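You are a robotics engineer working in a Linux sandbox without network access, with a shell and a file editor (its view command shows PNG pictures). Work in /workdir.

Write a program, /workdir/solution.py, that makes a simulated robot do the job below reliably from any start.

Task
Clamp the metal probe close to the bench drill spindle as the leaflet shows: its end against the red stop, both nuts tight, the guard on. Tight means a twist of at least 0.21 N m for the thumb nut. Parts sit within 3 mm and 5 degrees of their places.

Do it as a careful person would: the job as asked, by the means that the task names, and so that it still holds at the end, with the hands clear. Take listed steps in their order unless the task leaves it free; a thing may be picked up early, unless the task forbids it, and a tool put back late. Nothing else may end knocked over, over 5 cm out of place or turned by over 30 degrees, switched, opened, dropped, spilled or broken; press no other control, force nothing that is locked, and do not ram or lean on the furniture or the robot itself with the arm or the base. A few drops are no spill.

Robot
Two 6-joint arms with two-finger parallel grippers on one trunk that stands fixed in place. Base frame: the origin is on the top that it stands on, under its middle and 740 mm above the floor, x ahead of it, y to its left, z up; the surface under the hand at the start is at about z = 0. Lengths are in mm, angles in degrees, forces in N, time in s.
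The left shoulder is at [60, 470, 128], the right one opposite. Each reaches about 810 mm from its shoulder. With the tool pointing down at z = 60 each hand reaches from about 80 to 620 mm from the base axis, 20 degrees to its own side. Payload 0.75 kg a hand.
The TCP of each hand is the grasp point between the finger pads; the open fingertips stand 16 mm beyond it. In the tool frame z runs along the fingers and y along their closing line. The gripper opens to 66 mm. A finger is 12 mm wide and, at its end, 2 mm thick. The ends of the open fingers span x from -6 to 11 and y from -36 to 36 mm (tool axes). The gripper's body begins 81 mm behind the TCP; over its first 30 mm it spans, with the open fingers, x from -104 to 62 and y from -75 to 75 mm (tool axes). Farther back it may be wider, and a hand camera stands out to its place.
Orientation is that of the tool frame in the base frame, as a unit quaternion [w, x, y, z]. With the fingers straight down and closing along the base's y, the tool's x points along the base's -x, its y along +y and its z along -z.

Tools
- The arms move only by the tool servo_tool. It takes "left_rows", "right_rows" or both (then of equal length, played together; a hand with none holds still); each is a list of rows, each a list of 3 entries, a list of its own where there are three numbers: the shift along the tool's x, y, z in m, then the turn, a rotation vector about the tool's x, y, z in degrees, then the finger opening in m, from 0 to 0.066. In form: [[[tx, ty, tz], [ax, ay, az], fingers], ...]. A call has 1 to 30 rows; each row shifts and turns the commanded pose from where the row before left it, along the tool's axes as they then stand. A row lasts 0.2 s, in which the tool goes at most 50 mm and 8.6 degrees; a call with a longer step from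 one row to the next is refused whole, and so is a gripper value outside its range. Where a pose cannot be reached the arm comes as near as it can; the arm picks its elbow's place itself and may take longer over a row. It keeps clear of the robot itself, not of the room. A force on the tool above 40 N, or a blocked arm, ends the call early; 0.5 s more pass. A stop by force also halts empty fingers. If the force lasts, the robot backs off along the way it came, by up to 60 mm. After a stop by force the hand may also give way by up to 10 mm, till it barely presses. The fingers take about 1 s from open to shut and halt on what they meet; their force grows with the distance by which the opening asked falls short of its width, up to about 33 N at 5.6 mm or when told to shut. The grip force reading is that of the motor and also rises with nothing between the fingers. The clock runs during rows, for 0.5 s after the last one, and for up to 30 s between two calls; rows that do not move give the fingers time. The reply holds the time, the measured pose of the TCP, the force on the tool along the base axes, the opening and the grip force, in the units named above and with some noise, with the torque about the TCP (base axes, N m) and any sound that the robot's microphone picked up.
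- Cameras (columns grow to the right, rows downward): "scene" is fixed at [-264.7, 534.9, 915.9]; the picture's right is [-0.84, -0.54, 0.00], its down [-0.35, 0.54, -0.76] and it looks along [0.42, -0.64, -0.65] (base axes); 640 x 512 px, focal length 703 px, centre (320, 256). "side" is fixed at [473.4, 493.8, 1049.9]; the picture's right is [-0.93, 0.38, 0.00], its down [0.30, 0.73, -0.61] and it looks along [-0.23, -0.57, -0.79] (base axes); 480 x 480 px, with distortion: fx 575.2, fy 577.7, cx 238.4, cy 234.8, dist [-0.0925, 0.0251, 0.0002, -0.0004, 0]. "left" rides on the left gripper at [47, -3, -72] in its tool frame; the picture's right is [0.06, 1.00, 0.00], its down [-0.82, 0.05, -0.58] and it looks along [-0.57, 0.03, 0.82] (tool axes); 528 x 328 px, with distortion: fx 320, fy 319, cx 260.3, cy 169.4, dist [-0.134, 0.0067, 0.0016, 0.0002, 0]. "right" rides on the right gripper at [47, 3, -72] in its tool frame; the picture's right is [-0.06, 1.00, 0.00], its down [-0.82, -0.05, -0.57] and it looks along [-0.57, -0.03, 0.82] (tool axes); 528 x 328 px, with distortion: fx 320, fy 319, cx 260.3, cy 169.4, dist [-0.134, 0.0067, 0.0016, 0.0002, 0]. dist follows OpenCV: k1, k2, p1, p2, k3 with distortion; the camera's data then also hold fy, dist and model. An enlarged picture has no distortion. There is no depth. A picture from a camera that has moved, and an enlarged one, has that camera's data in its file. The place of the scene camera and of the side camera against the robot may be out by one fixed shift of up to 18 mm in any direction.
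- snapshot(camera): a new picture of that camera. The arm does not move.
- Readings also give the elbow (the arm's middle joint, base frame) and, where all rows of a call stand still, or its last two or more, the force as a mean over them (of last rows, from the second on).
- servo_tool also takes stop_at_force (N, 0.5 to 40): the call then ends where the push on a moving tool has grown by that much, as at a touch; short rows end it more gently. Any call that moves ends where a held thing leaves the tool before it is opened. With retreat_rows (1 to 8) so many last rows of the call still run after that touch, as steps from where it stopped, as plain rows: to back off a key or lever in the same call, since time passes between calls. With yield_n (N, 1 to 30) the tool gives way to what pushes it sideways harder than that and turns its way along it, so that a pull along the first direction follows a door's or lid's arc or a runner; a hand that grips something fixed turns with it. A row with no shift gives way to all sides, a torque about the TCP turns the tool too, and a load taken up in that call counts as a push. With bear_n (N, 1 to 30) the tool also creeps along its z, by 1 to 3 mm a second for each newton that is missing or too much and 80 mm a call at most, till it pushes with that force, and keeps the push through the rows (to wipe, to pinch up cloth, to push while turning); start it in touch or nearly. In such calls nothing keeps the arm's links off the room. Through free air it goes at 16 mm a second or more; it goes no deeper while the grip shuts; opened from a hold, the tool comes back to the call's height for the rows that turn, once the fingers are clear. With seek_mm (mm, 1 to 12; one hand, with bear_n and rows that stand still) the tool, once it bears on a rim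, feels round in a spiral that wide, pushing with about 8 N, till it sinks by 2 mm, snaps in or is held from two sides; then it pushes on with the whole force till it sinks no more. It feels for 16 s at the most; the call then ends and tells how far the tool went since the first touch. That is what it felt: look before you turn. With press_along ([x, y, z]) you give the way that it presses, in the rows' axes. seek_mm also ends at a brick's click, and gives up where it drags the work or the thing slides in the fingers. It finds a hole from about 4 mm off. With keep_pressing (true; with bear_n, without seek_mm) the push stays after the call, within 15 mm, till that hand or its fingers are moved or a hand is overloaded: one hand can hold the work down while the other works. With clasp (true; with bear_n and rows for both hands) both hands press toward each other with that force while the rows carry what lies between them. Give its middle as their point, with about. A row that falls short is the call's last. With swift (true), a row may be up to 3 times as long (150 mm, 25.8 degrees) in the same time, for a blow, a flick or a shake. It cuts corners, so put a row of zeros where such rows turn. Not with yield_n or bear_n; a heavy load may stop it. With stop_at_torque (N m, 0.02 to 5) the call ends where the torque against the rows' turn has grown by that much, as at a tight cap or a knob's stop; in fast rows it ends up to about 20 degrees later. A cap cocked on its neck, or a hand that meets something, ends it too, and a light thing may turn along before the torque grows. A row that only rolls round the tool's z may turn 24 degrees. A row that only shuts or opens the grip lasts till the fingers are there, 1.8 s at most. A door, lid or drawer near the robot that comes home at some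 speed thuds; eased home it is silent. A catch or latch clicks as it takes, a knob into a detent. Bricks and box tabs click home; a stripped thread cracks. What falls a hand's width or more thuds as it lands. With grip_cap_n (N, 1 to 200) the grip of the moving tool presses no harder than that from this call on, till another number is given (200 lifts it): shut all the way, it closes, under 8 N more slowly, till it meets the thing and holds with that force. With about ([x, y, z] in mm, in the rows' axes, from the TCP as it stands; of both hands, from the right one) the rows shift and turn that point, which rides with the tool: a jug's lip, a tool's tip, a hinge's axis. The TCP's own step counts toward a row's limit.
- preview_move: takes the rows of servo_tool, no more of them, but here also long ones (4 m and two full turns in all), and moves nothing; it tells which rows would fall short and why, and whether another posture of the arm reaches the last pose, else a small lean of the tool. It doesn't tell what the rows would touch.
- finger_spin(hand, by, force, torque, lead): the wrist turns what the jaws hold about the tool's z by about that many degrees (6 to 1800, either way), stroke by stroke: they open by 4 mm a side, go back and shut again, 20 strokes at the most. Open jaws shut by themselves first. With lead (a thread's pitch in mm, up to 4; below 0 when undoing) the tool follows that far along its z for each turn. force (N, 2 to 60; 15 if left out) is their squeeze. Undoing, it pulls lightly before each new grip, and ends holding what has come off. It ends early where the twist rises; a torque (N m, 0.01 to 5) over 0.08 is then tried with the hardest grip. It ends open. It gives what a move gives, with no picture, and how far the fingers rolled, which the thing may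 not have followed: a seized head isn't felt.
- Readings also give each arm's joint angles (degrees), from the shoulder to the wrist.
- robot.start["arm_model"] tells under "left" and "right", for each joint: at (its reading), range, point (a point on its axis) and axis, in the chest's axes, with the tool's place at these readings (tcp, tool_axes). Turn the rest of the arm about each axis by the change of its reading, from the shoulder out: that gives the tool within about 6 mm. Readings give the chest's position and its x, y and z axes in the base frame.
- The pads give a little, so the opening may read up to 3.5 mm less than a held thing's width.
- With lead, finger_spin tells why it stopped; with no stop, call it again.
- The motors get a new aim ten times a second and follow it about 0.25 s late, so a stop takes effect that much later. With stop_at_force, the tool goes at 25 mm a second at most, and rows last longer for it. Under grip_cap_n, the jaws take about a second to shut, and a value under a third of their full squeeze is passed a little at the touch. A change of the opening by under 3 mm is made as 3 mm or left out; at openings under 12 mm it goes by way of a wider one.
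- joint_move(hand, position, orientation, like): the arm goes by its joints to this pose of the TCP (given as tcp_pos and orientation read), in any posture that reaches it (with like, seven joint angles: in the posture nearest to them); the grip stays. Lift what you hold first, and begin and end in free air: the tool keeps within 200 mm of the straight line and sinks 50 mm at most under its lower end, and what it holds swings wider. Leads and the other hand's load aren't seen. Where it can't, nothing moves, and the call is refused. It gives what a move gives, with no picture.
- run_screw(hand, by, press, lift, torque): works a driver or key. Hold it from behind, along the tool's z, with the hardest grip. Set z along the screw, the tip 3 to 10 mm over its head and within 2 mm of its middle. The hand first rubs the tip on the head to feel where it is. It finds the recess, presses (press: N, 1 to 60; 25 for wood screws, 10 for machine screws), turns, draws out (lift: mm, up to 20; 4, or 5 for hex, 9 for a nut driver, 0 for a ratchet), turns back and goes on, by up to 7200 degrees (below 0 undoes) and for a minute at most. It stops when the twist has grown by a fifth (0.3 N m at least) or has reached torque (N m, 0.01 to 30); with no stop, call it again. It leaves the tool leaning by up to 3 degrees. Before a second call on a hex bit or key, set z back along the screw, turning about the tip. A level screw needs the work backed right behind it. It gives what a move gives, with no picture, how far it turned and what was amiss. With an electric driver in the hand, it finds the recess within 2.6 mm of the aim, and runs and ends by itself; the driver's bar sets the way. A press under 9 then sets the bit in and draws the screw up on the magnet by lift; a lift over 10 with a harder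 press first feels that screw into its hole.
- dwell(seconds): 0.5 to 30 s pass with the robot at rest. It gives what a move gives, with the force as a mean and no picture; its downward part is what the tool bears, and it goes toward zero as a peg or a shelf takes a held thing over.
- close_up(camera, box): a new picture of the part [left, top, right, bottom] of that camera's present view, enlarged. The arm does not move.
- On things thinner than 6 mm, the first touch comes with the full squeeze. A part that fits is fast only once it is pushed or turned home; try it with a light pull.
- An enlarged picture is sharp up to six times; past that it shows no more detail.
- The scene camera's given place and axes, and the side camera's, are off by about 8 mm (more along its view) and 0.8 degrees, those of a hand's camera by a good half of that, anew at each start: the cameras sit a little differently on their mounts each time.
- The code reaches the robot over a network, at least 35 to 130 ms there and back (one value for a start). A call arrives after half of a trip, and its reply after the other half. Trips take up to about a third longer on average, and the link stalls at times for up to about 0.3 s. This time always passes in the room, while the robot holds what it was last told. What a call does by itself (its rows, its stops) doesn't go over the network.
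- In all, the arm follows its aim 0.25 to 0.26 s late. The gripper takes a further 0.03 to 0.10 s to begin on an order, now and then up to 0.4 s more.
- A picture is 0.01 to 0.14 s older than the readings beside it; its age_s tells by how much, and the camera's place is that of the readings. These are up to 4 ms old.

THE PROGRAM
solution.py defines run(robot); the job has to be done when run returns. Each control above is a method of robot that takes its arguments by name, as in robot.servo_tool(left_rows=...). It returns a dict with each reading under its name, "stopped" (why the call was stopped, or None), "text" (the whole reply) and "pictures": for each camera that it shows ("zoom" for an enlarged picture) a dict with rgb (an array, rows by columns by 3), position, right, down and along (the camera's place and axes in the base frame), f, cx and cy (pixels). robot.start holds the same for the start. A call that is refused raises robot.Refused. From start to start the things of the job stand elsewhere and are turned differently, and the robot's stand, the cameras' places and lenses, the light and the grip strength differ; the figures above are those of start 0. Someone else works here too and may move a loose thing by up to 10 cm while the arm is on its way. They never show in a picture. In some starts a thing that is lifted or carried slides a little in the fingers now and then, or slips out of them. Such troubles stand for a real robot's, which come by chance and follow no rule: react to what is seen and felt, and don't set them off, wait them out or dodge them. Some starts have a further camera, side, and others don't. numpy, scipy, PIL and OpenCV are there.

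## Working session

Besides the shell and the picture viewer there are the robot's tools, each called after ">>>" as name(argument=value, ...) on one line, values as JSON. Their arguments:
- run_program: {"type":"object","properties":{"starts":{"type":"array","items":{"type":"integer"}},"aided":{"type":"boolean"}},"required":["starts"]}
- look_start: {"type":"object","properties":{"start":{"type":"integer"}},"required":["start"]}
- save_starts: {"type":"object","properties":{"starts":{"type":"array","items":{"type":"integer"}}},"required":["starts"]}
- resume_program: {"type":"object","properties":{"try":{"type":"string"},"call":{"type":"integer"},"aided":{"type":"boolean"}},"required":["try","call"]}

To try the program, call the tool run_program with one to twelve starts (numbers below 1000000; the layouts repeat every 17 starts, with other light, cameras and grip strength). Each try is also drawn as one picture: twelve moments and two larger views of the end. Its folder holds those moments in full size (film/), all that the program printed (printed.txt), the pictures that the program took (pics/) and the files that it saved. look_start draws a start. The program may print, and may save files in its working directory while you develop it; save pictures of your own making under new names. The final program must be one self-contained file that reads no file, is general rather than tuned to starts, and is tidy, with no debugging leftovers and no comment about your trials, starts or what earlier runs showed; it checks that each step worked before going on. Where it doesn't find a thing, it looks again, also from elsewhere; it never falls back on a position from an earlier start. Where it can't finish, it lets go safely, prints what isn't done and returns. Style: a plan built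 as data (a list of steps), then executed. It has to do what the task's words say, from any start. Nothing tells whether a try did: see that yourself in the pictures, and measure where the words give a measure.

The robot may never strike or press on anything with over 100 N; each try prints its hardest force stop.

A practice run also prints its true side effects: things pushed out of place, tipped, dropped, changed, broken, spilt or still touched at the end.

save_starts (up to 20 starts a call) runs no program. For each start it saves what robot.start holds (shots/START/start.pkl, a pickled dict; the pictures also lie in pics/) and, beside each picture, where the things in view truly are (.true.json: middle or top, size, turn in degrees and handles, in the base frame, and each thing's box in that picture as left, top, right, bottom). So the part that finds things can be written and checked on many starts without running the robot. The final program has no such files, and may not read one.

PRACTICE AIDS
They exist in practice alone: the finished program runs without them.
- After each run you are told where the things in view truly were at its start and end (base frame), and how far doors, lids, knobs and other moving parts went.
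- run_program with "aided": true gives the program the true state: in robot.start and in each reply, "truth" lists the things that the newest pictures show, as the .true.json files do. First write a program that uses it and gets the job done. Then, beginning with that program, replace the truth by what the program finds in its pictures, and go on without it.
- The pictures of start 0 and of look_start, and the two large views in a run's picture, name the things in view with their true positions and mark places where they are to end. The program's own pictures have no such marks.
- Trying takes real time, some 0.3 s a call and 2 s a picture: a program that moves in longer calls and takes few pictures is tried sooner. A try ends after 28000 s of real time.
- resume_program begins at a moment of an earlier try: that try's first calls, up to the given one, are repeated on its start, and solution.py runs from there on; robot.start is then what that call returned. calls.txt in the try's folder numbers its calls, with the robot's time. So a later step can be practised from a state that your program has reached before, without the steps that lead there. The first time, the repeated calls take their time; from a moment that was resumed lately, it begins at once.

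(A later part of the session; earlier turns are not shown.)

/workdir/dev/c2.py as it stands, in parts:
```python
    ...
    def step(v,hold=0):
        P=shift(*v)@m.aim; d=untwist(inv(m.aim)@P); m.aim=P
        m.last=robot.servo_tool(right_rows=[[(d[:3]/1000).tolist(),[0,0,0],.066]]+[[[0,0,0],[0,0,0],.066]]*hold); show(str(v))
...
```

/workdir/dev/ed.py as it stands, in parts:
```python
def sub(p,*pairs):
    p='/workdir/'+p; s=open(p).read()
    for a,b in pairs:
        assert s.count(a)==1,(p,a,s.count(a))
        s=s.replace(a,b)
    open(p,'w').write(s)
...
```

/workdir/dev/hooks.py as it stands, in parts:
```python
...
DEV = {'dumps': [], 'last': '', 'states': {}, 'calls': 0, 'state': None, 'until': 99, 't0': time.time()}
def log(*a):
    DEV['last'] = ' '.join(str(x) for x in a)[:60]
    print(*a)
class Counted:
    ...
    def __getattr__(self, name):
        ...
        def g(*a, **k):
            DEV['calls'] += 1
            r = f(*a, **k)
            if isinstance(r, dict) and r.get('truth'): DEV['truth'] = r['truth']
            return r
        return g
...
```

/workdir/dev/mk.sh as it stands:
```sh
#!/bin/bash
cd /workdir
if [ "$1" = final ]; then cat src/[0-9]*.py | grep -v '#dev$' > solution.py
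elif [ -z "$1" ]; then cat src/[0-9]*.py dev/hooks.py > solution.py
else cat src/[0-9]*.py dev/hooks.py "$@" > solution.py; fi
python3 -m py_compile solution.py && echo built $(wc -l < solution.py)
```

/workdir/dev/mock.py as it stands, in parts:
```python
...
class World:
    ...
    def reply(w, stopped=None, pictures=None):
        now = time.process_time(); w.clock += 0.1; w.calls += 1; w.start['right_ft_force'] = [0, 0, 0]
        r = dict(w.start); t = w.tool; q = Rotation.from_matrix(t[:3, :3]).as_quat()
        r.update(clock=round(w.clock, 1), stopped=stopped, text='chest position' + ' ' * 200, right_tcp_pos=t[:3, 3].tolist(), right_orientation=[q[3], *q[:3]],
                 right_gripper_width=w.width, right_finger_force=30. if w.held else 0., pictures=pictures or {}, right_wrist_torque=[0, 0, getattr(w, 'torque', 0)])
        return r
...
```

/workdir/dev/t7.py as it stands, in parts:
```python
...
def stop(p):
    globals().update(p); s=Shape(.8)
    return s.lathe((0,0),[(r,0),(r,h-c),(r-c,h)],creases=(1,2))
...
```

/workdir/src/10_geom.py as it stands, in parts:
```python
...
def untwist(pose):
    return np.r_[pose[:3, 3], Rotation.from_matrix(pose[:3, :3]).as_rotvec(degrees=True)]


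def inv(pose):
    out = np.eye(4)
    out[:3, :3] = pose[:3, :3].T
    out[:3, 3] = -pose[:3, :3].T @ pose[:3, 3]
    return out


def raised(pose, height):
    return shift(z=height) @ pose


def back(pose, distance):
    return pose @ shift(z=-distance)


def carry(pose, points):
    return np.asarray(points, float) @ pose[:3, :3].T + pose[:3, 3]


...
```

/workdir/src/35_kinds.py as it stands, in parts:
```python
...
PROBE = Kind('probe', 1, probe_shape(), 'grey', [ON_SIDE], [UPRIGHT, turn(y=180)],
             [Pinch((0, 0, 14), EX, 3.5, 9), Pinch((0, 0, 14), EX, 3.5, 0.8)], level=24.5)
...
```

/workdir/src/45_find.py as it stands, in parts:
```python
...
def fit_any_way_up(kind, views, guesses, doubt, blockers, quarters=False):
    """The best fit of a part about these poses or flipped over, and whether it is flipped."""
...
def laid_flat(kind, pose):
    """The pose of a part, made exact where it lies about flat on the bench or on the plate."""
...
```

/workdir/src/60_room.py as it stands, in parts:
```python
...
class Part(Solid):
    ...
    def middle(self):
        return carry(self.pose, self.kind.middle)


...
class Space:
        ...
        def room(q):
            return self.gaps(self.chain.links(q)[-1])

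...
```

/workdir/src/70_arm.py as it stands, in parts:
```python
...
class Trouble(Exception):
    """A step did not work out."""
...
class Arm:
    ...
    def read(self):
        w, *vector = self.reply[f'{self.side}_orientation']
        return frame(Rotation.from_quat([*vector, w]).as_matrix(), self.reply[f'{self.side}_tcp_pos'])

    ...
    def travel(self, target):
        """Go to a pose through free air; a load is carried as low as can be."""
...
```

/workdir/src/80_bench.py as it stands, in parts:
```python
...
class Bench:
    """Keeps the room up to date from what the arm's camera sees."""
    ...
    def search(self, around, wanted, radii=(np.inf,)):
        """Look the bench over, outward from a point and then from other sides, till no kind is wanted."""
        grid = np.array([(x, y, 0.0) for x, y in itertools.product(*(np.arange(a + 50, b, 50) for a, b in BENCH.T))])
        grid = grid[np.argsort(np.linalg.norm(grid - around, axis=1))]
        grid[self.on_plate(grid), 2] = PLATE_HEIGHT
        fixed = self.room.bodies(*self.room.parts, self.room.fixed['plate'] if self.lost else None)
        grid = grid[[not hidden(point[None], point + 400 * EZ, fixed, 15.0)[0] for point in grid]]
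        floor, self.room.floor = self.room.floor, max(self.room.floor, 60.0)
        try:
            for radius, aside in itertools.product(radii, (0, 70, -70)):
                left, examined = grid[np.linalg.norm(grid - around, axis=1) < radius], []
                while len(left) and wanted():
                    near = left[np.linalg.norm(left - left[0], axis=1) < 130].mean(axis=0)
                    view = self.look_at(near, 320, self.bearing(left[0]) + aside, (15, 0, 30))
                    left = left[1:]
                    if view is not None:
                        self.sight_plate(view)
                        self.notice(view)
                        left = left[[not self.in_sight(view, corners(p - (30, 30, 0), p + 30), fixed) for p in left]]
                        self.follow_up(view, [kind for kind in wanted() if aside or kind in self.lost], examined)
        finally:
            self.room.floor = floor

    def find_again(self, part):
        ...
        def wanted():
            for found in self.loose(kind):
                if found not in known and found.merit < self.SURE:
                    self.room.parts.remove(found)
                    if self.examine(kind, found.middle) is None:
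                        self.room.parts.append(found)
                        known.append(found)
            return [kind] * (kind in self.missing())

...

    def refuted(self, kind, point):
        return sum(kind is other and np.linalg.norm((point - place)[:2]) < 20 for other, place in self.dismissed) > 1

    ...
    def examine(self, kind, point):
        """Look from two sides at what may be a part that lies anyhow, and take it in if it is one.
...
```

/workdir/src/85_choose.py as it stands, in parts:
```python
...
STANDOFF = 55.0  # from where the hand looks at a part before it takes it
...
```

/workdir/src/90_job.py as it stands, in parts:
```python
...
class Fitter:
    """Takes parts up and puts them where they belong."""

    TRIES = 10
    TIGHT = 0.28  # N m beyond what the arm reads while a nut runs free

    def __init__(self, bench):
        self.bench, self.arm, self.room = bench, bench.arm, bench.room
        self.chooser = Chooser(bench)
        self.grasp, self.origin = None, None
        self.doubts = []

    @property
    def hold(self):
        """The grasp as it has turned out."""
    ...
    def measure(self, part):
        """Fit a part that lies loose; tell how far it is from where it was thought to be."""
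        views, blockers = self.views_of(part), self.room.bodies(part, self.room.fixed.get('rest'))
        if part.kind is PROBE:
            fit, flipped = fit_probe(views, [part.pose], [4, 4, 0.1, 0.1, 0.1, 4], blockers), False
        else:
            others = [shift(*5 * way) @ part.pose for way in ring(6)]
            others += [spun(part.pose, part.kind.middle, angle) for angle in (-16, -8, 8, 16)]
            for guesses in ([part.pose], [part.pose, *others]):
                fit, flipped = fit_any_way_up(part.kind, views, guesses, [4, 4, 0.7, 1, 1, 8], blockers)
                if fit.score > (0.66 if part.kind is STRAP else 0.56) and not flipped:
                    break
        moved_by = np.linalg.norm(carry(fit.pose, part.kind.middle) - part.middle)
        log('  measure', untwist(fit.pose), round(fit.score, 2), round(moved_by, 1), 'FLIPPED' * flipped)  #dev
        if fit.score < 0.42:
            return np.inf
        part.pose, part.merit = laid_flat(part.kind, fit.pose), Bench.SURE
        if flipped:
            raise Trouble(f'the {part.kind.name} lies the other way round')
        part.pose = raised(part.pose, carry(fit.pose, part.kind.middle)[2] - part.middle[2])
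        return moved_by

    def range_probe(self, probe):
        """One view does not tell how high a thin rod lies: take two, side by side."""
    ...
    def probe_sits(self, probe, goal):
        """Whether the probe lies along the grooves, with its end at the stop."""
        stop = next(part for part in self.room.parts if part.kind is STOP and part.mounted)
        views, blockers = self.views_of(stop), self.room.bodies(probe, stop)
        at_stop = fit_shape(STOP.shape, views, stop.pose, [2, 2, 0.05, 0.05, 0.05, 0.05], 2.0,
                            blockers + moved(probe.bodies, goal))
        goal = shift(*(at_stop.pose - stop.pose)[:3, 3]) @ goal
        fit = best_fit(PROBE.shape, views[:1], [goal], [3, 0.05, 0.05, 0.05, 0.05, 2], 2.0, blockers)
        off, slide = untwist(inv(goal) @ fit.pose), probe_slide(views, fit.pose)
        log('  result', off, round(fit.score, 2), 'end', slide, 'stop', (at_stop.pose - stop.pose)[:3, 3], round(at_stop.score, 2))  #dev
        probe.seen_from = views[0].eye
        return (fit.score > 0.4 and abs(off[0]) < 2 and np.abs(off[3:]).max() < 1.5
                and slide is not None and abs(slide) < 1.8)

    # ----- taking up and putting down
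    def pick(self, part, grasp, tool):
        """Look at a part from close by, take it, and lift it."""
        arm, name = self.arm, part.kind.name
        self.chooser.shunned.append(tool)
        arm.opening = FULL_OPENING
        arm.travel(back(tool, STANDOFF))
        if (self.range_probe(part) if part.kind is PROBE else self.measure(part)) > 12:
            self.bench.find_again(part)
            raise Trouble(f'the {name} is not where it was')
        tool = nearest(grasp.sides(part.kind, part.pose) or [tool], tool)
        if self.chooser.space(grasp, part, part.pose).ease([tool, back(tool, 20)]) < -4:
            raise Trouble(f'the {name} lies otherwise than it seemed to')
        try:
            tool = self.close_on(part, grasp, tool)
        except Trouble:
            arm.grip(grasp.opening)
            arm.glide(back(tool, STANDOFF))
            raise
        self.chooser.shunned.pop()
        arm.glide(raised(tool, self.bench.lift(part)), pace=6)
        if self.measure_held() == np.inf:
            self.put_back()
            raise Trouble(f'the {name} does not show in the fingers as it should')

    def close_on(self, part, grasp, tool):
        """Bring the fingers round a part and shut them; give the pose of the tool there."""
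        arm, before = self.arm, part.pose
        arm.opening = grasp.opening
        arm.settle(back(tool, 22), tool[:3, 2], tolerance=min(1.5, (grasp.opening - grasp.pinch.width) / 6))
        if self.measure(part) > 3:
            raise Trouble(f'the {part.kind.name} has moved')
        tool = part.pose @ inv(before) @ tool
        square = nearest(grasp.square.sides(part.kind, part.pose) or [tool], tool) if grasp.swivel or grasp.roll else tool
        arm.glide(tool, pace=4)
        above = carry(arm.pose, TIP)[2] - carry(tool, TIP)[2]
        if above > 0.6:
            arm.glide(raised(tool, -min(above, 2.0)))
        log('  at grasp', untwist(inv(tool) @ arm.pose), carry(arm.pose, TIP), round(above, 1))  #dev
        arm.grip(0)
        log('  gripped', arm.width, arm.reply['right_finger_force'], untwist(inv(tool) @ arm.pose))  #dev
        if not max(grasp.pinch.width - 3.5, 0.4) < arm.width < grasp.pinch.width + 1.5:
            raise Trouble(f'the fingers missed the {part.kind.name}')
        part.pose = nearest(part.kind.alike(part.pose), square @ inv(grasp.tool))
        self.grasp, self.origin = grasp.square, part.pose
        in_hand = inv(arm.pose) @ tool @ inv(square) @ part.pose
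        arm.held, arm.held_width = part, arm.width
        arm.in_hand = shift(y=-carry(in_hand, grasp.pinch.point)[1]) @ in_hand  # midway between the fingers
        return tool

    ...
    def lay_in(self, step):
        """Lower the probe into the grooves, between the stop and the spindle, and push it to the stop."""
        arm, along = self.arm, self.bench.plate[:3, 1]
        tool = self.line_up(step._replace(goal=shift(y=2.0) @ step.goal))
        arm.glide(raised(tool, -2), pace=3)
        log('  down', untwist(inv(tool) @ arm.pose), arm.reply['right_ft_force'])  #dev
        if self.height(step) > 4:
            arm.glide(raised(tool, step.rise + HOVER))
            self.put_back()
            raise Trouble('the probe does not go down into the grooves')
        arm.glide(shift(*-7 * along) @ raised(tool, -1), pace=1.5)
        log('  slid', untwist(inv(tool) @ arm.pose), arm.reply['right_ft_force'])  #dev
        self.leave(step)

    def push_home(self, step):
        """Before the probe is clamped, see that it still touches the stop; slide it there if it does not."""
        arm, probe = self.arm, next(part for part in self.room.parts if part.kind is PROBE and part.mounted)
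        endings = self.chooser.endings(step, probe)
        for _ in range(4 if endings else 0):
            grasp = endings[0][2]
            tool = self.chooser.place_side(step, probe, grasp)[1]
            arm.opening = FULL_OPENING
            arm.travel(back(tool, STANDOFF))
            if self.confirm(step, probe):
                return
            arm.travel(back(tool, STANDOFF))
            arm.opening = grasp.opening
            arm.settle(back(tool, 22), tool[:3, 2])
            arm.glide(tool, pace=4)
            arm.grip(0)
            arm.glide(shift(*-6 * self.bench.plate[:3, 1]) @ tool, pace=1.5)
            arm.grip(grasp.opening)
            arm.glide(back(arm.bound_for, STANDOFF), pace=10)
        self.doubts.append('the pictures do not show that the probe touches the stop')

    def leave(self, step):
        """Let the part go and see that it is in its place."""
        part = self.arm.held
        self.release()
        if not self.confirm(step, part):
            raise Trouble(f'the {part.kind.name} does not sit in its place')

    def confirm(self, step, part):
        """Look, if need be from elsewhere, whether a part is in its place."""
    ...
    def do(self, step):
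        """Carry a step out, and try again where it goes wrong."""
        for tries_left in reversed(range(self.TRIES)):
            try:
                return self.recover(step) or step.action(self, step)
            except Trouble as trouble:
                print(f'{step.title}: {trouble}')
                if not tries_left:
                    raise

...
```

```bash
cd /workdir; cat src/35_kinds.py src/60_room.py; cat dev/ed.py dev/ev.sh dev/mocks.sh
```

```text
class Pinch(NamedTuple):
    """Where fingers can close on a part, along which way, on what width, and how far their tips go beyond.

    Fingers that come askew, swivelled about the upright or rolled sideways so far, square the part up as they close.
    No corner of a tip may come farther under the point than there is room for.
    """
    point: tuple
    closing: np.ndarray
    width: float
    depth: float
    swivel: float = 0.0
    roll: float = 0.0
    room: float = np.inf

    def depth_at(self, lean):
        sine, cosine = np.abs([np.sin(np.radians(lean)), np.cos(np.radians(lean))])
        return min(self.depth, (self.room - 5 * sine) / cosine) if cosine > 0.6 else min(self.depth, self.room)


class Kind:
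    """A kind of part: its looks, the ways in which it can lie, and the ways to hold it.

    The first rest is the way it comes, and the first pinch is the best.
    """

    def __init__(self, name, count, shape, colour, rests, symmetries, pinches, painted=None, level=0.0):
        self.name, self.count, self.shape, self.colour, self.level = name, count, shape, colour, level
        self.symmetries, self.pinches = symmetries, pinches
        self.round = len(symmetries) > 2
        self.painted = shape.points if painted is None else painted
        self.rests = [shift(z=-carry(rest, shape.points)[:, 2].min()) @ rest for rest in rests]
        self.middle = (shape.points.min(axis=0) + shape.points.max(axis=0)) / 2
        self.centre = (self.painted.min(axis=0) + self.painted.max(axis=0)) / 2  # of its coloured body
        self.cloud = cloud(shape.points, 4.0)

    def alike(self, pose):
        """The poses in which a part looks and serves the same as in this one."""
        return [pose @ symmetry for symmetry in self.symmetries]

    def flipped(self, pose, quarters=False):
        """This pose and the others in which the part's coloured body fills about the same place."""
        long = np.eye(3)[np.ptp(self.painted, axis=0).argmax()]
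        flips = [turn(*angle * long) @ turn(*end * np.roll(long, 1))
                 for angle in range(0, 360, 90 if quarters else 180) for end in (0, 180)]
        flips = [UPRIGHT, OVERTURNED] if self.round else flips
        return [pose @ shift(*self.centre) @ flip @ shift(*-self.centre) for flip in flips]

    def lowest(self, pose):
        return carry(pose, self.shape.points)[:, 2].min()


UPRIGHT, OVERTURNED, ON_SIDE = np.eye(4), turn(x=180), turn(x=90)
TUMBLED = [ON_SIDE, turn(x=-90), OVERTURNED, turn(y=90), turn(y=-90)]
ROUND = [turn(z=angle) for angle in range(0, 360, 15)]

CRADLE = Kind('cradle', 2, cradle_shape(), 'black', [UPRIGHT, *TUMBLED], [UPRIGHT],
              [Pinch((-3, 0, 12), EY, 28, 5, 30), Pinch((-3, 0, 12), EZ, 24, 5, 30)])
STRAP = Kind('strap', 2, strap_shape(), 'grey', [turn(y=1.9), *TUMBLED], [UPRIGHT],
             [Pinch((-2.7, 0, 5), EY, 20, 4, 36, room=4.2), Pinch((-2.5, 0, 5), EX, 61, 4, room=4.0),
              Pinch((-2.7, 0, 5), EZ, 10, 3, 30)])
COLLAR = Kind('collar', 2, collar_shape(), 'black', [UPRIGHT, ON_SIDE], ROUND,
              [Pinch((0, 0, 4.5), EY, 19, 4, room=3.3)])
NUT = Kind('thumb nut', 2, nut_shape(), 'yellow', [UPRIGHT, ON_SIDE, OVERTURNED], ROUND,
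           [Pinch((0, 0, 13), EY, 29.6, 4), Pinch((0, 0, 13), EY, 29.6, 1)])
STOP = Kind('end stop', 1, stop_shape(), 'red', [UPRIGHT, ON_SIDE, OVERTURNED], ROUND, [Pinch((0, 0, 20), EY, 22, 5)])
GUARD = Kind('guard', 1, guard_shape(), 'yellow', [UPRIGHT, turn(y=98)], [UPRIGHT, turn(z=180)],
             [Pinch((0, 0, 7), EY, 62, 2), Pinch((0, 0, 40), EX, 2.6, 8, 44), Pinch((0, 0, 48), EX, 2.6, 6, 44, 34)],
             painted=corners((-8, -31, 0), (8, 31, 13.6)))
PROBE = Kind('probe', 1, probe_shape(), 'grey', [ON_SIDE], [UPRIGHT, turn(y=180)],
             [Pinch((0, 0, 14), EX, 3.5, 9), Pinch((0, 0, 14), EX, 3.5, 0.8)], level=24.5)
KINDS = [CRADLE, STRAP, COLLAR, NUT, STOP, GUARD, PROBE]

# --------------------------------------------------------------------------- keeping clear


def gap(bodies, pose, points):
    """How far the points keep from the bodies at this pose, at the least."""
    local = np.c_[carry(inv(pose), points), np.ones(len(points))].T
    return min((planes @ local).max(axis=0).min(initial=np.inf) for planes in bodies)


BODY_PLANES = [hull(points) for points in HAND_BODY]
BODY_CORNERS = np.vstack(HAND_BODY)
FOREARM_PLANES = {joint: [hull(points) for points in bodies] for joint, bodies in FOREARM.items()}


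@functools.lru_cache(None)
def finger_planes(opening):
    return [hull(points) for points in finger_points(opening)]


class Solid:
    """Something that is in the way of the hand and of its camera."""

    def __init__(self, points, bodies, pose):
        self.points, self.bodies, self.pose = points, bodies, pose

    @classmethod
    def of(cls, bodies, pose=np.eye(4), step=10.0):
        return cls(np.vstack([cloud(points, step) for points in bodies]), [hull(points) for points in bodies], pose)


class Part(Solid):
    def __init__(self, kind, pose, merit=0.0, seen_from=None):
        super().__init__(kind.cloud, kind.shape.bodies, pose)
        self.kind, self.merit, self.seen_from, self.mounted = kind, merit, seen_from, False

    @property
    def middle(self):
        return carry(self.pose, self.kind.middle)


class Room:
    """The fixed things by name and the parts, as far as they are known. No hand goes below the floor."""

    def __init__(self):
        self.fixed, self.parts = {}, []
        self.floor = TALLEST

    def solids(self, without):
        return [solid for solid in [*self.fixed.values(), *self.parts] if solid not in without]

    def points(self, *without):
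        return np.vstack([carry(solid.pose, solid.points) for solid in self.solids(without)])

    def bodies(self, *without):
        return [body for solid in self.solids(without) for body in moved(solid.bodies, solid.pose)]


class Space:
    """The room that an arm has, with its fingers so far open and a load of points in them."""

    AMPLE = 12.0
    ARM_DOUBT = 3.0  # the forearm's place is known less well than the hand's

    def __init__(self, chain, points, floor, opening, load=None):
        self.chain, self.points, self.floor = chain, points, floor
        ends = [*finger_points(round(opening)), *([] if load is None else [load])]
        self.end_planes = [hull(points) for points in ends]
        self.end_corners = np.vstack(ends)

    def gaps(self, pose):
        """The slack of the joints, and the room round the arm's body and round its fingers and load."""
        slack = self.chain.slack(pose)
        if slack < 0:
            return np.array([slack, 0.0, 0.0])
        links = self.chain.links(self.chain.joints(pose))
        beside = self.points[np.abs(carry(inv(links[2]), self.points)[:, 1:]).max(axis=1) < 80]
        forearm = min(gap(planes, links[joint], beside) for joint, planes in FOREARM_PLANES.items()) - self.ARM_DOUBT
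        near = self.points[np.linalg.norm(self.points - carry(pose, (0, 0, -80)), axis=1) < 200]
        body = min(gap(BODY_PLANES, pose, near), forearm, carry(pose, BODY_CORNERS)[:, 2].min() - self.floor)
        ends = min(gap(self.end_planes, pose, near), carry(pose, self.end_corners)[:, 2].min() - self.floor)
        return np.array([slack, body, ends])

    def ease(self, poses):
        """How easily the arm works at all these poses: not at all below 0, with no worry at AMPLE."""
        worst = self.AMPLE
        for pose in poses:
            slack, body, ends = self.gaps(pose)
            worst = min(worst, 1.5 * (slack - 3), body - 6, 12 * (ends - 0.5))
            if worst < 0:
                break
        return worst

    def route(self, start, goal, clearance, headroom):
        """Joint angles from start to goal between which straight moves of the joints are free, or None.

        None of them puts the tool higher than the headroom over the higher end.
        """
        def room(q):
            return self.gaps(self.chain.links(q)[-1])

        wanted = np.array([3.0, clearance, clearance])
        at_ends = [np.minimum(room(q) - 1.5, wanted) for q in (start, goal)]

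        def free(q):
            needs = [least + REACHES.dot(np.abs(q - end)) / 12 for least, end in zip(at_ends, (start, goal))]
            return np.all(room(q) >= np.min([wanted, *needs], axis=0))

        def passable(a, b):
            shares = np.linspace(0, 1, int(REACHES @ np.abs(b - a) / 15) + 3)[1:-1]
            return all(free(a + share * (b - a)) for share in sorted(shares, key=lambda s: abs(s - 0.5)))

        random = np.random.default_rng(0)
        nodes, known = [start, goal], {}
        ends = [self.chain.links(q)[-1] for q in nodes]
        level = max(end[2, 3] for end in ends)

        def levelled(poses, lowest):
            poses = (raised(pose, np.clip(pose[2, 3], lowest, level + headroom) - pose[2, 3]) for pose in poses)
            return (q for q in map(self.chain.joints, poses) if q is not None)

        ways_out = [raised(back(end, retreat), rise)
                    for end in ends for rise, retreat in itertools.product((0, 50, 120), (0, 40, 100)) if rise + retreat]
        for spread in (0, 8, 15, 25, 35, 45):
            tried = start + random.random((6 * spread, 1)) * (goal - start) + random.normal(0, spread, (6 * spread, 6))
            tried = levelled((self.chain.links(q)[-1] for q in tried), level)
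            nodes += itertools.islice((q for q in tried if np.all(room(q) >= wanted)), 25)
            nodes += [q for q in levelled(ways_out, 0) if spread == 8 and free(q)]
            costs = np.linalg.norm((np.array(nodes)[:, None] - nodes) * REACHES, axis=2) + 20
            while True:
                for (i, j), ok in known.items():
                    costs[i, j] = costs[j, i] = costs[i, j] * ok
                before = dijkstra(costs, indices=1, return_predecessors=True)[1]
                if before[0] < 0:
                    break
                way = [0]
                while way[-1] != 1:
                    way.append(before[way[-1]])
                for leg in zip(way, way[1:]):
                    if leg not in known:
                        known[leg] = passable(nodes[leg[0]], nodes[leg[1]])
                    if not known[leg]:
                        break
                else:
                    return [nodes[k] for k in way]
        return None


REACHES = np.array([7.0, 7.0, 6.0, 2.5, 3.5, 1.8])  # about how many mm the hand goes for a degree of each joint


def sub(p,*pairs):
    p='/workdir/'+p; s=open(p).read()
    for a,b in pairs:
        assert s.count(a)==1,(p,a,s.count(a))
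        s=s.replace(a,b)
    open(p,'w').write(s)
def cut(p,start,end,new):
    """replace from the start marker up to (not including) the end marker"""
    p='/workdir/'+p; s=open(p).read()
    assert s.count(start)==1,(p,start,s.count(start))
    i=s.index(start); j=s.index(end,i+len(start)) if end else len(s)
    open(p,'w').write(s[:i]+new+s[j:])
#!/bin/bash
# ev.sh RUN : events of a run
grep -E '^[A-Z][a-z]+ .*: |Giving|cannot|DROP|AGAIN|FAILED|Trace|Error|drops at|^detour|examined|FLIPPED|doubts|STOP.*force|Not done|is clamped' /workdir/runs/$1*/printed.txt | sed 's/ *#[0-9]\+ *//g; s/the commanded pose.*//' | cut -c1-${W:-190} | uniq -c | sed 's/^ *1 //'
#!/bin/bash
# mocks.sh "seed troubles" layouts...
cd /workdir; a=$1; shift
printf '%s\n' "$@" | xargs -P2 -I{} sh -c "OMP_NUM_THREADS=1 timeout ${T:-280} python3 dev/mock.py {} $a > /tmp/m{}.txt 2>&1"
for s in "$@"; do grep -E 'MOCK|[a-z]: the|: there|: no |: a pose|Error|Giving|cannot|RESULT' /tmp/m$s.txt | cut -c1-150 | uniq -c | tail -${N:-6}; done
```

```bash
cd /workdir; grep -l "probe is not where" runs/01[34]*/printed.txt; cat > /tmp/e1.py <<'EOF'
exec(open('/workdir/dev/ed.py').read())
sub('src/90_job.py',
("""    TRIES = 10
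""", """    TRIES = 10
    PATIENCE = 1000.0  # s after which a step is not tried again
    AT_STOP = 1.8  # the gap between the probe's end and the stop that the camera cannot tell from none
"""),
("""        self.doubts = []
""", """        self.probe_gap = 0.0
"""),
("""            for guesses in ([part.pose], [part.pose, *others]):
                fit, flipped = fit_any_way_up(part.kind, views, guesses, [4, 4, 0.7, 1, 1, 8], blockers)
""", """            for guesses, quarters in (([part.pose], False), ([part.pose, *others], False), ([part.pose], True)):
                fit, flipped = fit_any_way_up(part.kind, views, guesses, [4, 4, 0.7, 1, 1, 8], blockers, quarters)
"""),
)
EOF
grep -n "self.doubts\|fitter.doubts" src/*.py dev/*.py; cat dev/x15.py; sed -n 1,200p dev/mock.py
```

```text
src/90_job.py:14:        self.doubts = []
src/90_job.py:352:        self.doubts.append('the pictures do not show that the probe touches the stop')
src/90_job.py:562:    undone = [*fitter.doubts, *(step.title for step in left)]
dev/x15.py:66:    log('doubts', fitter.doubts)
# practice only: open the fingers in mid-carry to rehearse the recovery
DROP = {'left': None, 'plan': [], 'rng': None, 'arm': None}
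_play = Arm.play
def play(self, aims, **options):
    if self.held is None or DROP['left'] is None or self.slipped:
        return _play(self, aims, **options)
    if len(aims) <= DROP['left']:
        DROP['left'] -= len(aims)
        return _play(self, aims, **options)
    n, DROP['left'] = max(DROP['left'], 1), None
    rows = self.rows(aims[:n + 2], 1)[-30:] if False else self.rows(aims[:n + 2], 1)
    for row in rows[-3:]: row[2] = min(self.width + 9, 66) / 1000
    for first in range(0, len(rows), 30):
        self.reply = self.robot.servo_tool(right_rows=rows[first:first + 30])
    self.aim = aims[:n + 2][-1]; self.goal = self.readings; self.adrift = False
    self.held_width = np.inf
    log('DROPPED', self.held.kind.name, carry(self.pose @ self.in_hand, self.held.kind.middle))
    raise Trouble(f'the {self.held.kind.name} slipped out of the fingers')
Arm.play = play
_close_on = Fitter.close_on
def close_on(self, part, grasp, tool):
    tool = _close_on(self, part, grasp, tool)
    DROP['left'] = None
    if DROP['plan']:
        DROP['left'] = DROP['plan'].pop()
    return tool
Fitter.close_on = close_on
_lower = Fitter.lower
def lower(self, *a):
    DROP['left'] = None
    return _lower(self, *a)
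Fitter.lower = lower
_release = Fitter.release
def release(self):
    DROP['left'] = None
    return _release(self)
Fitter.release = release
_find_again = Bench.find_again
def find_again(self, part):
    _find_again(self, part)
    names = {CRADLE: 'probe cradle', STRAP: 'strap clamp', COLLAR: 'clamp collar', NUT: 'thumb nut', STOP: 'end stop', GUARD: 'spark guard', PROBE: 'short metal probe'}
    log('AGAIN', part.kind.name, [(p.middle.round().tolist(), p.pose[2, :3].round(2).tolist()) for p in self.loose(part.kind)],
        'TRUE', [(x['centre'], x.get('tilt')) for x in DEV.get('truth') or [] if isinstance(x, dict) and x.get('name') == names[part.kind]])
Bench.find_again = find_again
def _run(robot):
    rng = np.random.default_rng(int(abs(robot.start['right_tcp_pos'][0]) * 10 + robot.start['pictures']['right']['rgb'][::9, ::9].sum()))
    bench = Bench(robot)
    fitter = Fitter(bench)
    bench.survey()
    steps = [n for n, step in enumerate(PLAN) if step.action is not Fitter.tighten]
    chosen = set(rng.choice([0, 1, 2, 2, 3, 3, 4, 5, 6, 7, 8, 9, 13, 13], 6, replace=False).tolist())
    log('drops at', chosen)
    for n in steps:
        step = PLAN[n]
        save_state(bench, n)
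        log('=====', step.title)
        DROP['plan'] = [int(rng.integers(6, 45))] if n in chosen else []
        try:
            fitter.do(step)
        except (Trouble, StopIteration) as t:
            log('FAILED', step.title, t)
            try: fitter.stand_back()
            except Trouble as t: log('no stand back', t)
    save_state(bench, 99)
    fitter.stand_back()
    log('doubts', fitter.doubts)
Fitter.TRIES = 6
"""logic test of solution.py with ideal sight and crude physics: mock.py LAYOUT [seed] [troubles]"""
import sys, json, glob, pickle, time, os, importlib.util
import numpy as np
spec = importlib.util.spec_from_file_location('S', os.environ.get('SOL', '/workdir/solution.py')); S = importlib.util.module_from_spec(spec); spec.loader.exec_module(S)
globals().update({k: v for k, v in vars(S).items() if not k.startswith('__')})
NAMES = {'probe cradle': CRADLE, 'strap clamp': STRAP, 'clamp collar': COLLAR, 'thumb nut': NUT, 'end stop': STOP, 'spark guard': GUARD, 'short metal probe': PROBE}
INFO = np.diag([100, 100, 30, 300, 300, 300.])
class World:
    class Refused(Exception): pass
    def __init__(w, s, seed=0, troubles=''):
        w.rng = np.random.default_rng(seed); w.troubles = troubles
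        T = {}
        for f in glob.glob('/workdir/shots/%d/pics/*.true.json' % s):
            for t in json.load(open(f))['things']: T[(t['name'], tuple(t['centre']))] = t
        w.start = pickle.load(open('/workdir/shots/%d/start.pkl' % s, 'rb'))
        w.plate = shift(330, -212, 16); w.parts = []; w.fixed = {}
        x, y, a = json.load(open('/workdir/dev/leaflets.json'))[str(s)]; w.leaflet = shift(x - 3, y) @ turn(z=a)
        for t in T.values():
            k = NAMES.get(t['name'])
            if not k: continue
            p = shift(*t['centre'][:2], k.level) @ turn(z=t['yaw'] + 90) @ k.rests[0]
            if k is not PROBE: p = p @ shift(*-k.middle * [1, 1, 0])
            w.parts.append(Part(k, p, 1.0))
            if k is PROBE: w.fixed['rest'] = Solid.of(PROBE_REST, p, 5)
        w.fixed['plate'] = Solid.of([cylinder(*b) for b in DRILL + PINS] + [corners((*-PLATE_HALF, -PLATE_HEIGHT), (*PLATE_HALF, 0))], w.plate, 6)
        w.fixed['leaflet'] = Solid.of(LEAFLET, w.leaflet, 14)
        w.chain = Chain(w.start['arm_model']['right'], np.array(w.start['chest position']))
        q = w.start['right_orientation']; w.aim = frame(Rotation.from_quat([*q[1:], q[0]]).as_matrix(), w.start['right_tcp_pos'])
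        w.q = w.chain.joints(w.aim); w.width = 66.; w.clock = 0.; w.held = None; w.calls = 0; w.pics = 0
        w.mount = inv(w.aim) @ camera_pose(w.start['pictures']['right']); w.cpu = time.process_time(); w.worst = 99; w.tight = {}
    @property
    def tool(w): return w.chain.links(w.q)[-1]
    def reply(w, stopped=None, pictures=None):
        now = time.process_time(); w.clock += 0.1; w.calls += 1; w.start['right_ft_force'] = [0, 0, 0]
        r = dict(w.start); t = w.tool; q = Rotation.from_matrix(t[:3, :3]).as_quat()
        r.update(clock=round(w.clock, 1), stopped=stopped, text='chest position' + ' ' * 200, right_tcp_pos=t[:3, 3].tolist(), right_orientation=[q[3], *q[:3]],
                 right_gripper_width=w.width, right_finger_force=30. if w.held else 0., pictures=pictures or {}, right_wrist_torque=[0, 0, getattr(w, 'torque', 0)])
        return r
    def stud(w, part):
        p = (inv(w.plate) @ part.pose)[:3, 3]
        return next((y for y in STUD_YS if part.kind is NUT and np.hypot(p[0] - STUD_X, p[1] - y) < 2.5 and p[2] < STUD_HEIGHT), None)
    def fingers(w, want):
        if w.held and want > w.width + 1:
            part, w.held = w.held[0], None
            if w.stud(part) is None:
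                local = inv(w.plate) @ part.pose
                goals = [w.plate @ st.goal @ sym for st in PLAN if st.kind is part.kind for sym in part.kind.symmetries]
                near = min(goals, key=lambda g: np.abs(g - part.pose).sum())
                if np.linalg.norm((near - part.pose)[:2, 3]) < 7 and (near - part.pose)[2, 3] > -30: part.pose = near
                else: w.land(part)
        if not w.held and want < w.width:
            for part in w.parts:
                local = carry(inv(w.tool) @ part.pose, part.kind.cloud)
                inside = local[(np.abs(local[:, 0] - 3) < 12) & (local[:, 2] < 18.5) & (local[:, 2] > -20) & (np.abs(local[:, 1]) < w.width / 2 + 1)]
                if len(inside) > 3 and want < 60.5:
                    pinches = part.kind.pinches
                    if not part.kind.round:
                        pin = max(pinches, key=lambda p: abs(part.pose[:3, :3] @ p.closing @ w.tool[:3, 1]))
                        c = part.pose[:3, :3] @ pin.closing; c = c * np.sign(c @ w.tool[:3, 1])
                        at = carry(part.pose, pin.point); part.pose = shift(*at) @ align(c, w.tool[:3, 1]) @ shift(*-at) @ part.pose
                    else: pin = pinches[0]
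                    if want > pin.width: continue
                    if w.stud(part) is None: part.pose = shift(*-carry(inv(w.tool) @ part.pose, pin.point)[1] * w.tool[:3, 1]) @ part.pose
                    w.held, w.width = (part, inv(w.tool) @ part.pose), pin.width - 0.8
                    break
        if not w.held: w.width = want
    def land(w, part, tumble=False):
        if tumble: part.pose = turned(part.pose, part.kind.middle, w.rng.normal(0, 100, 3)); part.pose = min(part.kind.alike(part.pose), key=lambda p: -max(r[2, :3] @ p[2, :3] for r in part.kind.rests))
        if tumble and part.kind is COLLAR and part.pose[2, 2] < -0.5: part.pose = part.kind.flipped(part.pose)[1]
        best = max(part.kind.rests, key=lambda r: r[2, :3] @ part.pose[2, :3])
        at = part.middle; part.pose = shift(*at) @ align(part.pose[:3, :3] @ best[2, :3], EZ) @ shift(*-at) @ part.pose
        on = (np.abs(carry(inv(w.plate), at)[:2]) < PLATE_HALF).all()
        for _ in range(200):
            part.pose = shift(z=16 * on - carry(part.pose, part.kind.shape.points)[:, 2].min()) @ part.pose
            others = np.vstack([carry(o.pose, o.points) for o in [*w.parts, *w.fixed.values()] if o is not part])
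            others = others[others[:, 2] > 16 * on + 0.5]
            if not tumble or cKDTree(others[:, :2]).query(carry(part.pose, part.points)[:, :2])[0].min() > 8: break
            part.pose = shift(*w.rng.normal(0, 8, 2)) @ part.pose; on = (np.abs(carry(inv(w.plate), part.middle)[:2]) < PLATE_HALF).all()
        part.pose = shift(z=16 * on - carry(part.pose, part.kind.shape.points)[:, 2].min()) @ part.pose
    def servo_tool(w, right_rows, swift=False, stop_at_torque=None, **options):
        assert 1 <= len(right_rows) <= 30
        k = 3 if swift else 1; stopped = None; w.torque = 0
        for t, r, f in right_rows:
            assert np.linalg.norm(t) <= 0.05 * k and np.linalg.norm(r) <= 8.6 * k and 0 <= f <= 0.066, (t, r, f)
            w.aim = w.aim @ twist(np.r_[np.array(t) * 1000, r]); w.clock += 0.2
            q = w.chain.joints(w.aim)
            if q is None or w.chain.slack(w.aim) < -1: print('MOCK: limit', q)
            if q is None: continue
            if not np.any(t) and not np.any(r): w.clock += min(abs(f * 1000 - w.width) / 66, 0 if w.held and f * 1000 < w.width else 1)
            before = w.tool
            w.q = np.clip(w.q, q - Arm.FRICTION, q + Arm.FRICTION); w.fingers(f * 1000)
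            if w.held:
                part = w.held[0]; y = w.stud(part)
                if y is None: part.pose = w.tool @ w.held[1]
                else:
                    h = (inv(w.plate) @ part.pose)[2, 3] if y in w.tight else max((inv(w.plate) @ w.tool @ w.held[1])[2, 3], 52.)
                    h += 1.25 * heading(w.tool @ inv(before)) / 360; 
                    if h <= 52: w.tight[y] = h < 44.5
                    part.pose = w.plate @ shift(STUD_X, y, max(h, 44.5))
                    w.q = w.chain.joints(shift(z=(part.pose - w.tool @ w.held[1])[2, 3]) @ w.tool)
                    if h < 44.5:
                        w.torque = 0.5
                        if stop_at_torque: stopped = 'torque'; w.aim = w.tool; break
                if 's' in w.troubles and y is None and w.rng.random() < (0.005 if 't' in w.troubles else 0.002) and w.tool[2, 3] > 50:
                    print('MOCK: drop', part.kind.name, part.middle); w.held = None; w.width = f * 1000; w.land(part, 't' in w.troubles); print('MOCK: lands', part.middle.round(), part.pose[2, :3].round(1)); stopped = 'left the tool'; w.aim = w.tool; break
            elif 'm' in w.troubles and w.rng.random() < 0.002:
                part = w.parts[w.rng.integers(len(w.parts))]
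                if part.middle[2] < 30 and not (np.abs(carry(inv(w.plate), part.middle)[:2]) < PLATE_HALF).all() and part.kind is not PROBE:
                    pose = shift(*w.rng.uniform(-70, 70, 2)) @ spun(part.pose, part.kind.middle, w.rng.uniform(-30, 30))
                    others = np.vstack([carry(o.pose, o.points) for o in [*w.parts, *w.fixed.values()] if o is not part])
                    if cKDTree(others).query(carry(pose, part.points))[0].min() > 10 and np.hypot(pose[0, 3] - 60, pose[1, 3] + 470) > 150:
                        print('MOCK: move', part.kind.name, part.middle, carry(pose, part.kind.middle)); part.pose = pose
            pts = np.vstack([carry(o.pose, o.points) for o in [*w.parts, *w.fixed.values()] if not (isinstance(o, Part) and np.linalg.norm(o.middle - carry(w.tool, TIP)) < 45)])
            pts = pts[np.linalg.norm(pts - carry(w.tool, (0, 0, -80)), axis=1) < 200]
            g = min(gap(BODY_PLANES, w.tool, pts), gap(finger_planes(round(w.width)), w.tool, pts) + 2)
            if g < 1.5: print('MOCK: near', round(g, 1), carry(w.tool, TIP).round())
            w.worst = min(w.worst, g)
        w.clock += 0.5
        return w.reply(stopped)
    def picture(w):
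        p = dict(w.start['pictures']['right']); c = w.tool @ w.mount; w.pics += 1
        p.update(position=c[:3, 3], right=c[:3, 0], down=c[:3, 1], along=c[:3, 2]); return p
    def snapshot(w, camera): return w.reply(pictures={camera: w.picture()})
    def close_up(w, camera, box): return w.reply(pictures={'zoom': w.picture()})
    def dwell(w, seconds): w.clock += seconds; return w.reply()
    def finger_spin(w, **k): return w.reply()
    def preview_move(w, **k): return dict(w.reply(), text='every row is in reach')
def patch(w):
    def fit_shape(shape, views, guess, doubt, reach=4., blockers=(), start=None):
        if shape is PLATE: return Fit(w.plate, .8, 500, INFO)
        kind = next((k for k in KINDS if k.shape is shape), None)
        if kind is None: return Fit(np.eye(4), .8, 500, INFO)
        poses = [p.pose @ sym for p in w.parts if p.kind is kind for sym in kind.symmetries]
        pose = min(poses, key=lambda p: np.abs(carry(p, kind.cloud[::10]) - carry(guess, kind.cloud[::10])).mean())
        if kind.round: pose = pose @ turn(z=heading(inv(pose) @ guess))
        if np.linalg.norm(carry(pose, kind.middle) - carry(guess, kind.middle)) > 3 * reach + 4 or not views[0].shows(carry(pose, kind.cloud)).any(): return Fit(guess, .1, 10, INFO)
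        return Fit(pose, .8, 300, INFO)
    def find_parts(view, kinds, blockers, level=0.):
        return [(1.2, p.kind, p.pose) for p in w.parts if p.kind in kinds and not (w.held and w.held[0] is p) and view.shows(carry(p.pose, p.kind.painted) + EZ, blockers).mean() > 0.7
                and abs(carry(p.pose, p.kind.shape.points)[:, 2].min() - max(level, p.kind.level)) < (30 if p.kind is PROBE else 3)]
    S.probe_slide = lambda *a: 0.0
    def strays(self, view, kind):
        known = [p.middle for p in self.room.parts if p.kind is kind]
        return [view.project(carry(p.pose, kind.painted)) for p in w.parts if p.kind is kind and view.shows(p.middle[None])[0] and all(np.linalg.norm(p.middle - m) > 12 for m in known)]
    def fit_outlines(kind, views, outlines):
        return [min((p.pose for p in w.parts if p.kind is kind), key=lambda p: np.linalg.norm(views[0].project(carry(p, kind.middle)) - outlines[0].mean(0)))]
    S.Bench.strays, S.fit_outlines = strays, fit_outlines
    S.fit_shape, S.find_parts = fit_shape, find_parts
    S.find_plate = lambda view: Fit(w.plate, .8 * view.shows(w.plate[None, :3, 3])[0], 500, INFO)
    S.find_leaflet = lambda *a: w.leaflet
    S.dump = lambda *a: None; S.save_dumps = lambda: None
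if __name__ == '__main__':
    os.chdir('/tmp'); w = World(int(sys.argv[1]), *([int(sys.argv[2])] + sys.argv[3:] if sys.argv[2:] else [])); patch(w)
    S.run(w)
    done = [min(np.linalg.norm(p.pose[:3, 3] - (w.plate @ st.goal)[:3, 3]) for p in w.parts if p.kind is st.kind) < 1 for st in PLAN]
    print('RESULT', sys.argv[1:], ''.join('+' if d else '-' for d in done), 'clock', round(w.clock), 'calls', w.calls, 'pics', w.pics, 'cpu', round(time.process_time()), 'worst gap', round(w.worst, 1))
```

```bash
cd /workdir; cat > /tmp/e1.py <<'EOF'
exec(open('/workdir/dev/ed.py').read())
sub('src/90_job.py',
("""    TRIES = 10
""", """    TRIES = 10
    PATIENCE = 900.0  # s after which a step is not tried again
    AT_STOP = 1.8  # the gap between the probe's end and the stop that the camera cannot tell from none
"""),
("""        self.doubts = []
""", """        self.probe_gap = 0.0
"""),
("""        \"\"\"Fit a part that lies loose; tell how far it is from where it was thought to be.\"\"\"
""", """        \"\"\"Fit a part that lies loose; tell how far it is from where it was thought to be, and if it is flipped.\"\"\"
"""),
("""            for guesses in ([part.pose], [part.pose, *others]):
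                fit, flipped = fit_any_way_up(part.kind, views, guesses, [4, 4, 0.7, 1, 1, 8], blockers)
""", """            for guesses, quarters in (([part.pose], False), ([part.pose, *others], True)):
                fit, flipped = fit_any_way_up(part.kind, views, guesses, [4, 4, 0.7, 1, 1, 8], blockers, quarters)
"""),
("""            return np.inf
        part.pose, part.merit = laid_flat(part.kind, fit.pose), Bench.SURE
        if flipped:
            raise Trouble(f'the {part.kind.name} lies the other way round')
        part.pose = raised(part.pose, carry(fit.pose, part.kind.middle)[2] - part.middle[2])
        return moved_by
""", """            return np.inf, False
        part.pose, part.merit = laid_flat(part.kind, fit.pose), Bench.SURE
        if not flipped:
            part.pose = raised(part.pose, carry(fit.pose, part.kind.middle)[2] - part.middle[2])
        return moved_by, flipped
"""),
("""        if (self.range_probe(part) if part.kind is PROBE else self.measure(part)) > 12:
""", """        moved_by, flipped = (self.range_probe(part), False) if part.kind is PROBE else self.measure(part)
        if flipped:
            self.bench.make_sure(part)
            raise Trouble(f'the {name} lies the other way round')
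        if moved_by > 12:
"""),
("""        if self.measure(part) > 3:
""", """        moved_by, flipped = self.measure(part)
        if moved_by > 3 or flipped:
"""),
("""        \"\"\"Whether the probe lies along the grooves, with its end at the stop.\"\"\"
""", """        \"\"\"Whether the probe lies along the grooves, with its end near the stop; note how near.\"\"\"
"""),
("""        probe.seen_from = views[0].eye
        return (fit.score > 0.4 and abs(off[0]) < 2 and np.abs(off[3:]).max() < 1.5
                and slide is not None and abs(slide) < 1.8)
""", """        probe.seen_from, self.probe_gap = views[0].eye, np.inf if slide is None else abs(slide)
        return fit.score > 0.4 and abs(off[0]) < 2 and np.abs(off[3:]).max() < 1.5 and self.probe_gap < 5
"""),
("""        log('  slid', untwist(inv(tool) @ arm.pose), arm.reply['right_ft_force'])  #dev
        self.leave(step)
""", """        log('  slid', untwist(inv(tool) @ arm.pose), arm.reply['right_ft_force'])  #dev
        self.leave(step)
        if self.probe_gap > self.AT_STOP:
            self.push_home(step)
"""),
("""        for _ in range(4 if endings else 0):
""", """        for pushes_left in reversed(range(4 if endings else 0)):
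"""),
("""            if self.confirm(step, probe):
                return
            arm.travel(back(tool, STANDOFF))
""", """            if self.confirm(step, probe) and self.probe_gap < self.AT_STOP or not pushes_left:
                return
            arm.travel(back(tool, STANDOFF))
"""),
("""        self.doubts.append('the pictures do not show that the probe touches the stop')
""", ""),
("""        for tries_left in reversed(range(self.TRIES)):
""", """        began = self.arm.reply['clock']
        for tries_left in reversed(range(self.TRIES)):
"""),
("""                if not tries_left:
""", """                if not tries_left or self.arm.reply['clock'] - began > self.PATIENCE:
"""),
("""    undone = [*fitter.doubts, *(step.title for step in left)]
""", """    undone = [step.title for step in left]
    if fitter.probe_gap > Fitter.AT_STOP:
        undone.append('The pictures do not show that the probe touches the stop')
"""),
)
sub('src/80_bench.py',
("""        floor, self.room.floor = self.room.floor, max(self.room.floor, 60.0)
""", """        floor, self.room.floor, self.dismissed = self.room.floor, max(self.room.floor, 60.0), []
"""),
("while len(left) and wanted():", "while wanted() and len(left):"),
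("""                if found not in known and found.merit < self.SURE:
                    self.room.parts.remove(found)
                    if self.examine(kind, found.middle) is None:
                        self.room.parts.append(found)
                        known.append(found)
""", """                if found not in known and found.merit < self.SURE:
                    known.append(found)
                    self.make_sure(found)
"""),
("""    def refuted(self, kind, point):
""", """    def make_sure(self, part):
        \"\"\"Look from two sides how a part lies. Forget it if it does not show, and was never seen from close by.\"\"\"
        self.room.parts.remove(part)
        verdict = self.examine(part.kind, part.middle)
        if verdict is None or not verdict and (part.merit >= self.SURE or part.kind is PROBE):
            self.room.parts.append(part)

    def refuted(self, kind, point):
"""),
)
sub('dev/hooks.py',
("""            r = f(*a, **k)
""", """            r = f(*a, **k)
            if isinstance(r, dict) and r.get('clock', 0) > DEV.get('cap', 2600): raise RuntimeError('DEV TIME CAP')
"""))
sub('dev/x15.py', ("log('doubts', fitter.doubts)", "log('doubts', fitter.probe_gap)"))
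EOF
python3 /tmp/e1.py && grep -n "\.measure(" src/*.py dev/x*.py; dev/mk.sh && N=10 T=500 dev/mocks.sh "0" 0 5 && N=30 T=550 dev/mocks.sh "3 smt" 2 7
```

```text
src/90_job.py:161:        moved_by, flipped = (self.range_probe(part), False) if part.kind is PROBE else self.measure(part)
src/90_job.py:188:        moved_by, flipped = self.measure(part)
built 2467
      1 RESULT ['0', '0'] ++++++++--++++ clock 810 calls 601 pics 209 cpu 148 worst gap 1.9
      1 RESULT ['5', '0'] ++++++++--++++ clock 765 calls 558 pics 191 cpu 130 worst gap 1.6
      1 MOCK: move cradle [280.  83.  12.] [251.78  56.96  12.  ]
      1 MOCK: move thumb nut [ 351.  -488.     9.5] [ 328.65 -450.33    9.5 ]
      1 MOCK: drop cradle [ 183.46 -152.43  117.31]
      1 MOCK: lands [ 389. -187.   28.] [ 0.  0. -1.]
      1 Fit the cradle by the drill: the cradle slipped out of the fingers
      1 MOCK: drop strap [ 118.47 -139.92   39.62]
      1 MOCK: lands [ 118. -140.    6.] [ 0.  0. -1.]
      1 Fit the strap by the drill: the strap slipped out of the fingers
      1 MOCK: drop collar [ 205.   -459.02   38.85]
      1 MOCK: lands [ 205. -459.    9.] [-0.  1. -0.]
      1 Fit the collar by the end stop: the collar slipped out of the fingers
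      1 MOCK: drop collar [ 314.31 -280.88   78.67]
      1 MOCK: lands [ 297. -312.   20.] [-0. -0.  1.]
      1 Fit the collar by the end stop: the collar slipped out of the fingers
      1 RESULT ['2', '3', 'smt'] ++++++++--++++ clock 1111 calls 877 pics 296 cpu 225 worst gap 2.3
      1 MOCK: move thumb nut [ 304.  -508.     9.5] [ 281.65 -470.33    9.5 ]
      1 MOCK: drop cradle [ 179.28 -240.01  128.92]
      1 MOCK: lands [ 199. -204.   34.] [-1.  0.  0.]
      1 Fit the cradle by the end stop: the cradle slipped out of the fingers
      1 MOCK: drop cradle [ 321.62 -343.33  135.27]
      1 MOCK: lands [ 316. -349.   28.] [ 0.  0. -1.]
      1 Fit the cradle by the end stop: the cradle slipped out of the fingers
      1 MOCK: drop cradle [ 376.52 -472.09   99.72]
      1 MOCK: lands [ 377. -472.   12.] [ 0. -0. -1.]
      1 Fit the cradle by the end stop: the cradle slipped out of the fingers
      1 MOCK: drop cradle [ 386.25 -506.     97.85]
      1 MOCK: lands [ 386. -506.   12.] [ 0. -0. -1.]
      1 Fit the cradle by the end stop: the cradle slipped out of the fingers
      1 MOCK: drop end stop [ 198.64 -213.97  132.33]
      1 MOCK: lands [ 199. -214.   11.] [ 0.  1. -0.]
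      1 Fit the end stop: the end stop slipped out of the fingers
      1 MOCK: drop end stop [ 332.05 -321.07   62.61]
      1 MOCK: lands [ 361. -342.   27.] [ 0.  1. -0.]
      1 Fit the end stop: the end stop slipped out of the fingers
      1 MOCK: move thumb nut [ 411.  -413.     9.5] [ 441.4  -452.17    9.5 ]
      1 MOCK: drop strap [ 311.13 -279.91   85.57]
      1 MOCK: lands [ 371. -245.   26.] [ 0.  1. -0.]
      1 Fit the strap by the end stop: the strap slipped out of the fingers
      1 MOCK: drop strap [ 198.82 -163.31   71.25]
      1 MOCK: lands [ 199. -163.   10.] [-0.  1. -0.]
      1 Fit the strap by the end stop: the strap slipped out of the fingers
      1 MOCK: drop thumb nut [ 387.21 -372.24   63.54]
      1 MOCK: lands [ 387. -372.   14.] [-0.  1.  0.]
      1 Put on the thumb nut by the end stop: the thumb nut slipped out of the fingers
      1 RESULT ['7', '3', 'smt'] ++++++++--++++ clock 1260 calls 914 pics 352 cpu 290 worst gap 2.0
```

```bash
cd /workdir; cp -r src dev/src_bak_016; dev/mk.sh
```

```text
built 2467
```

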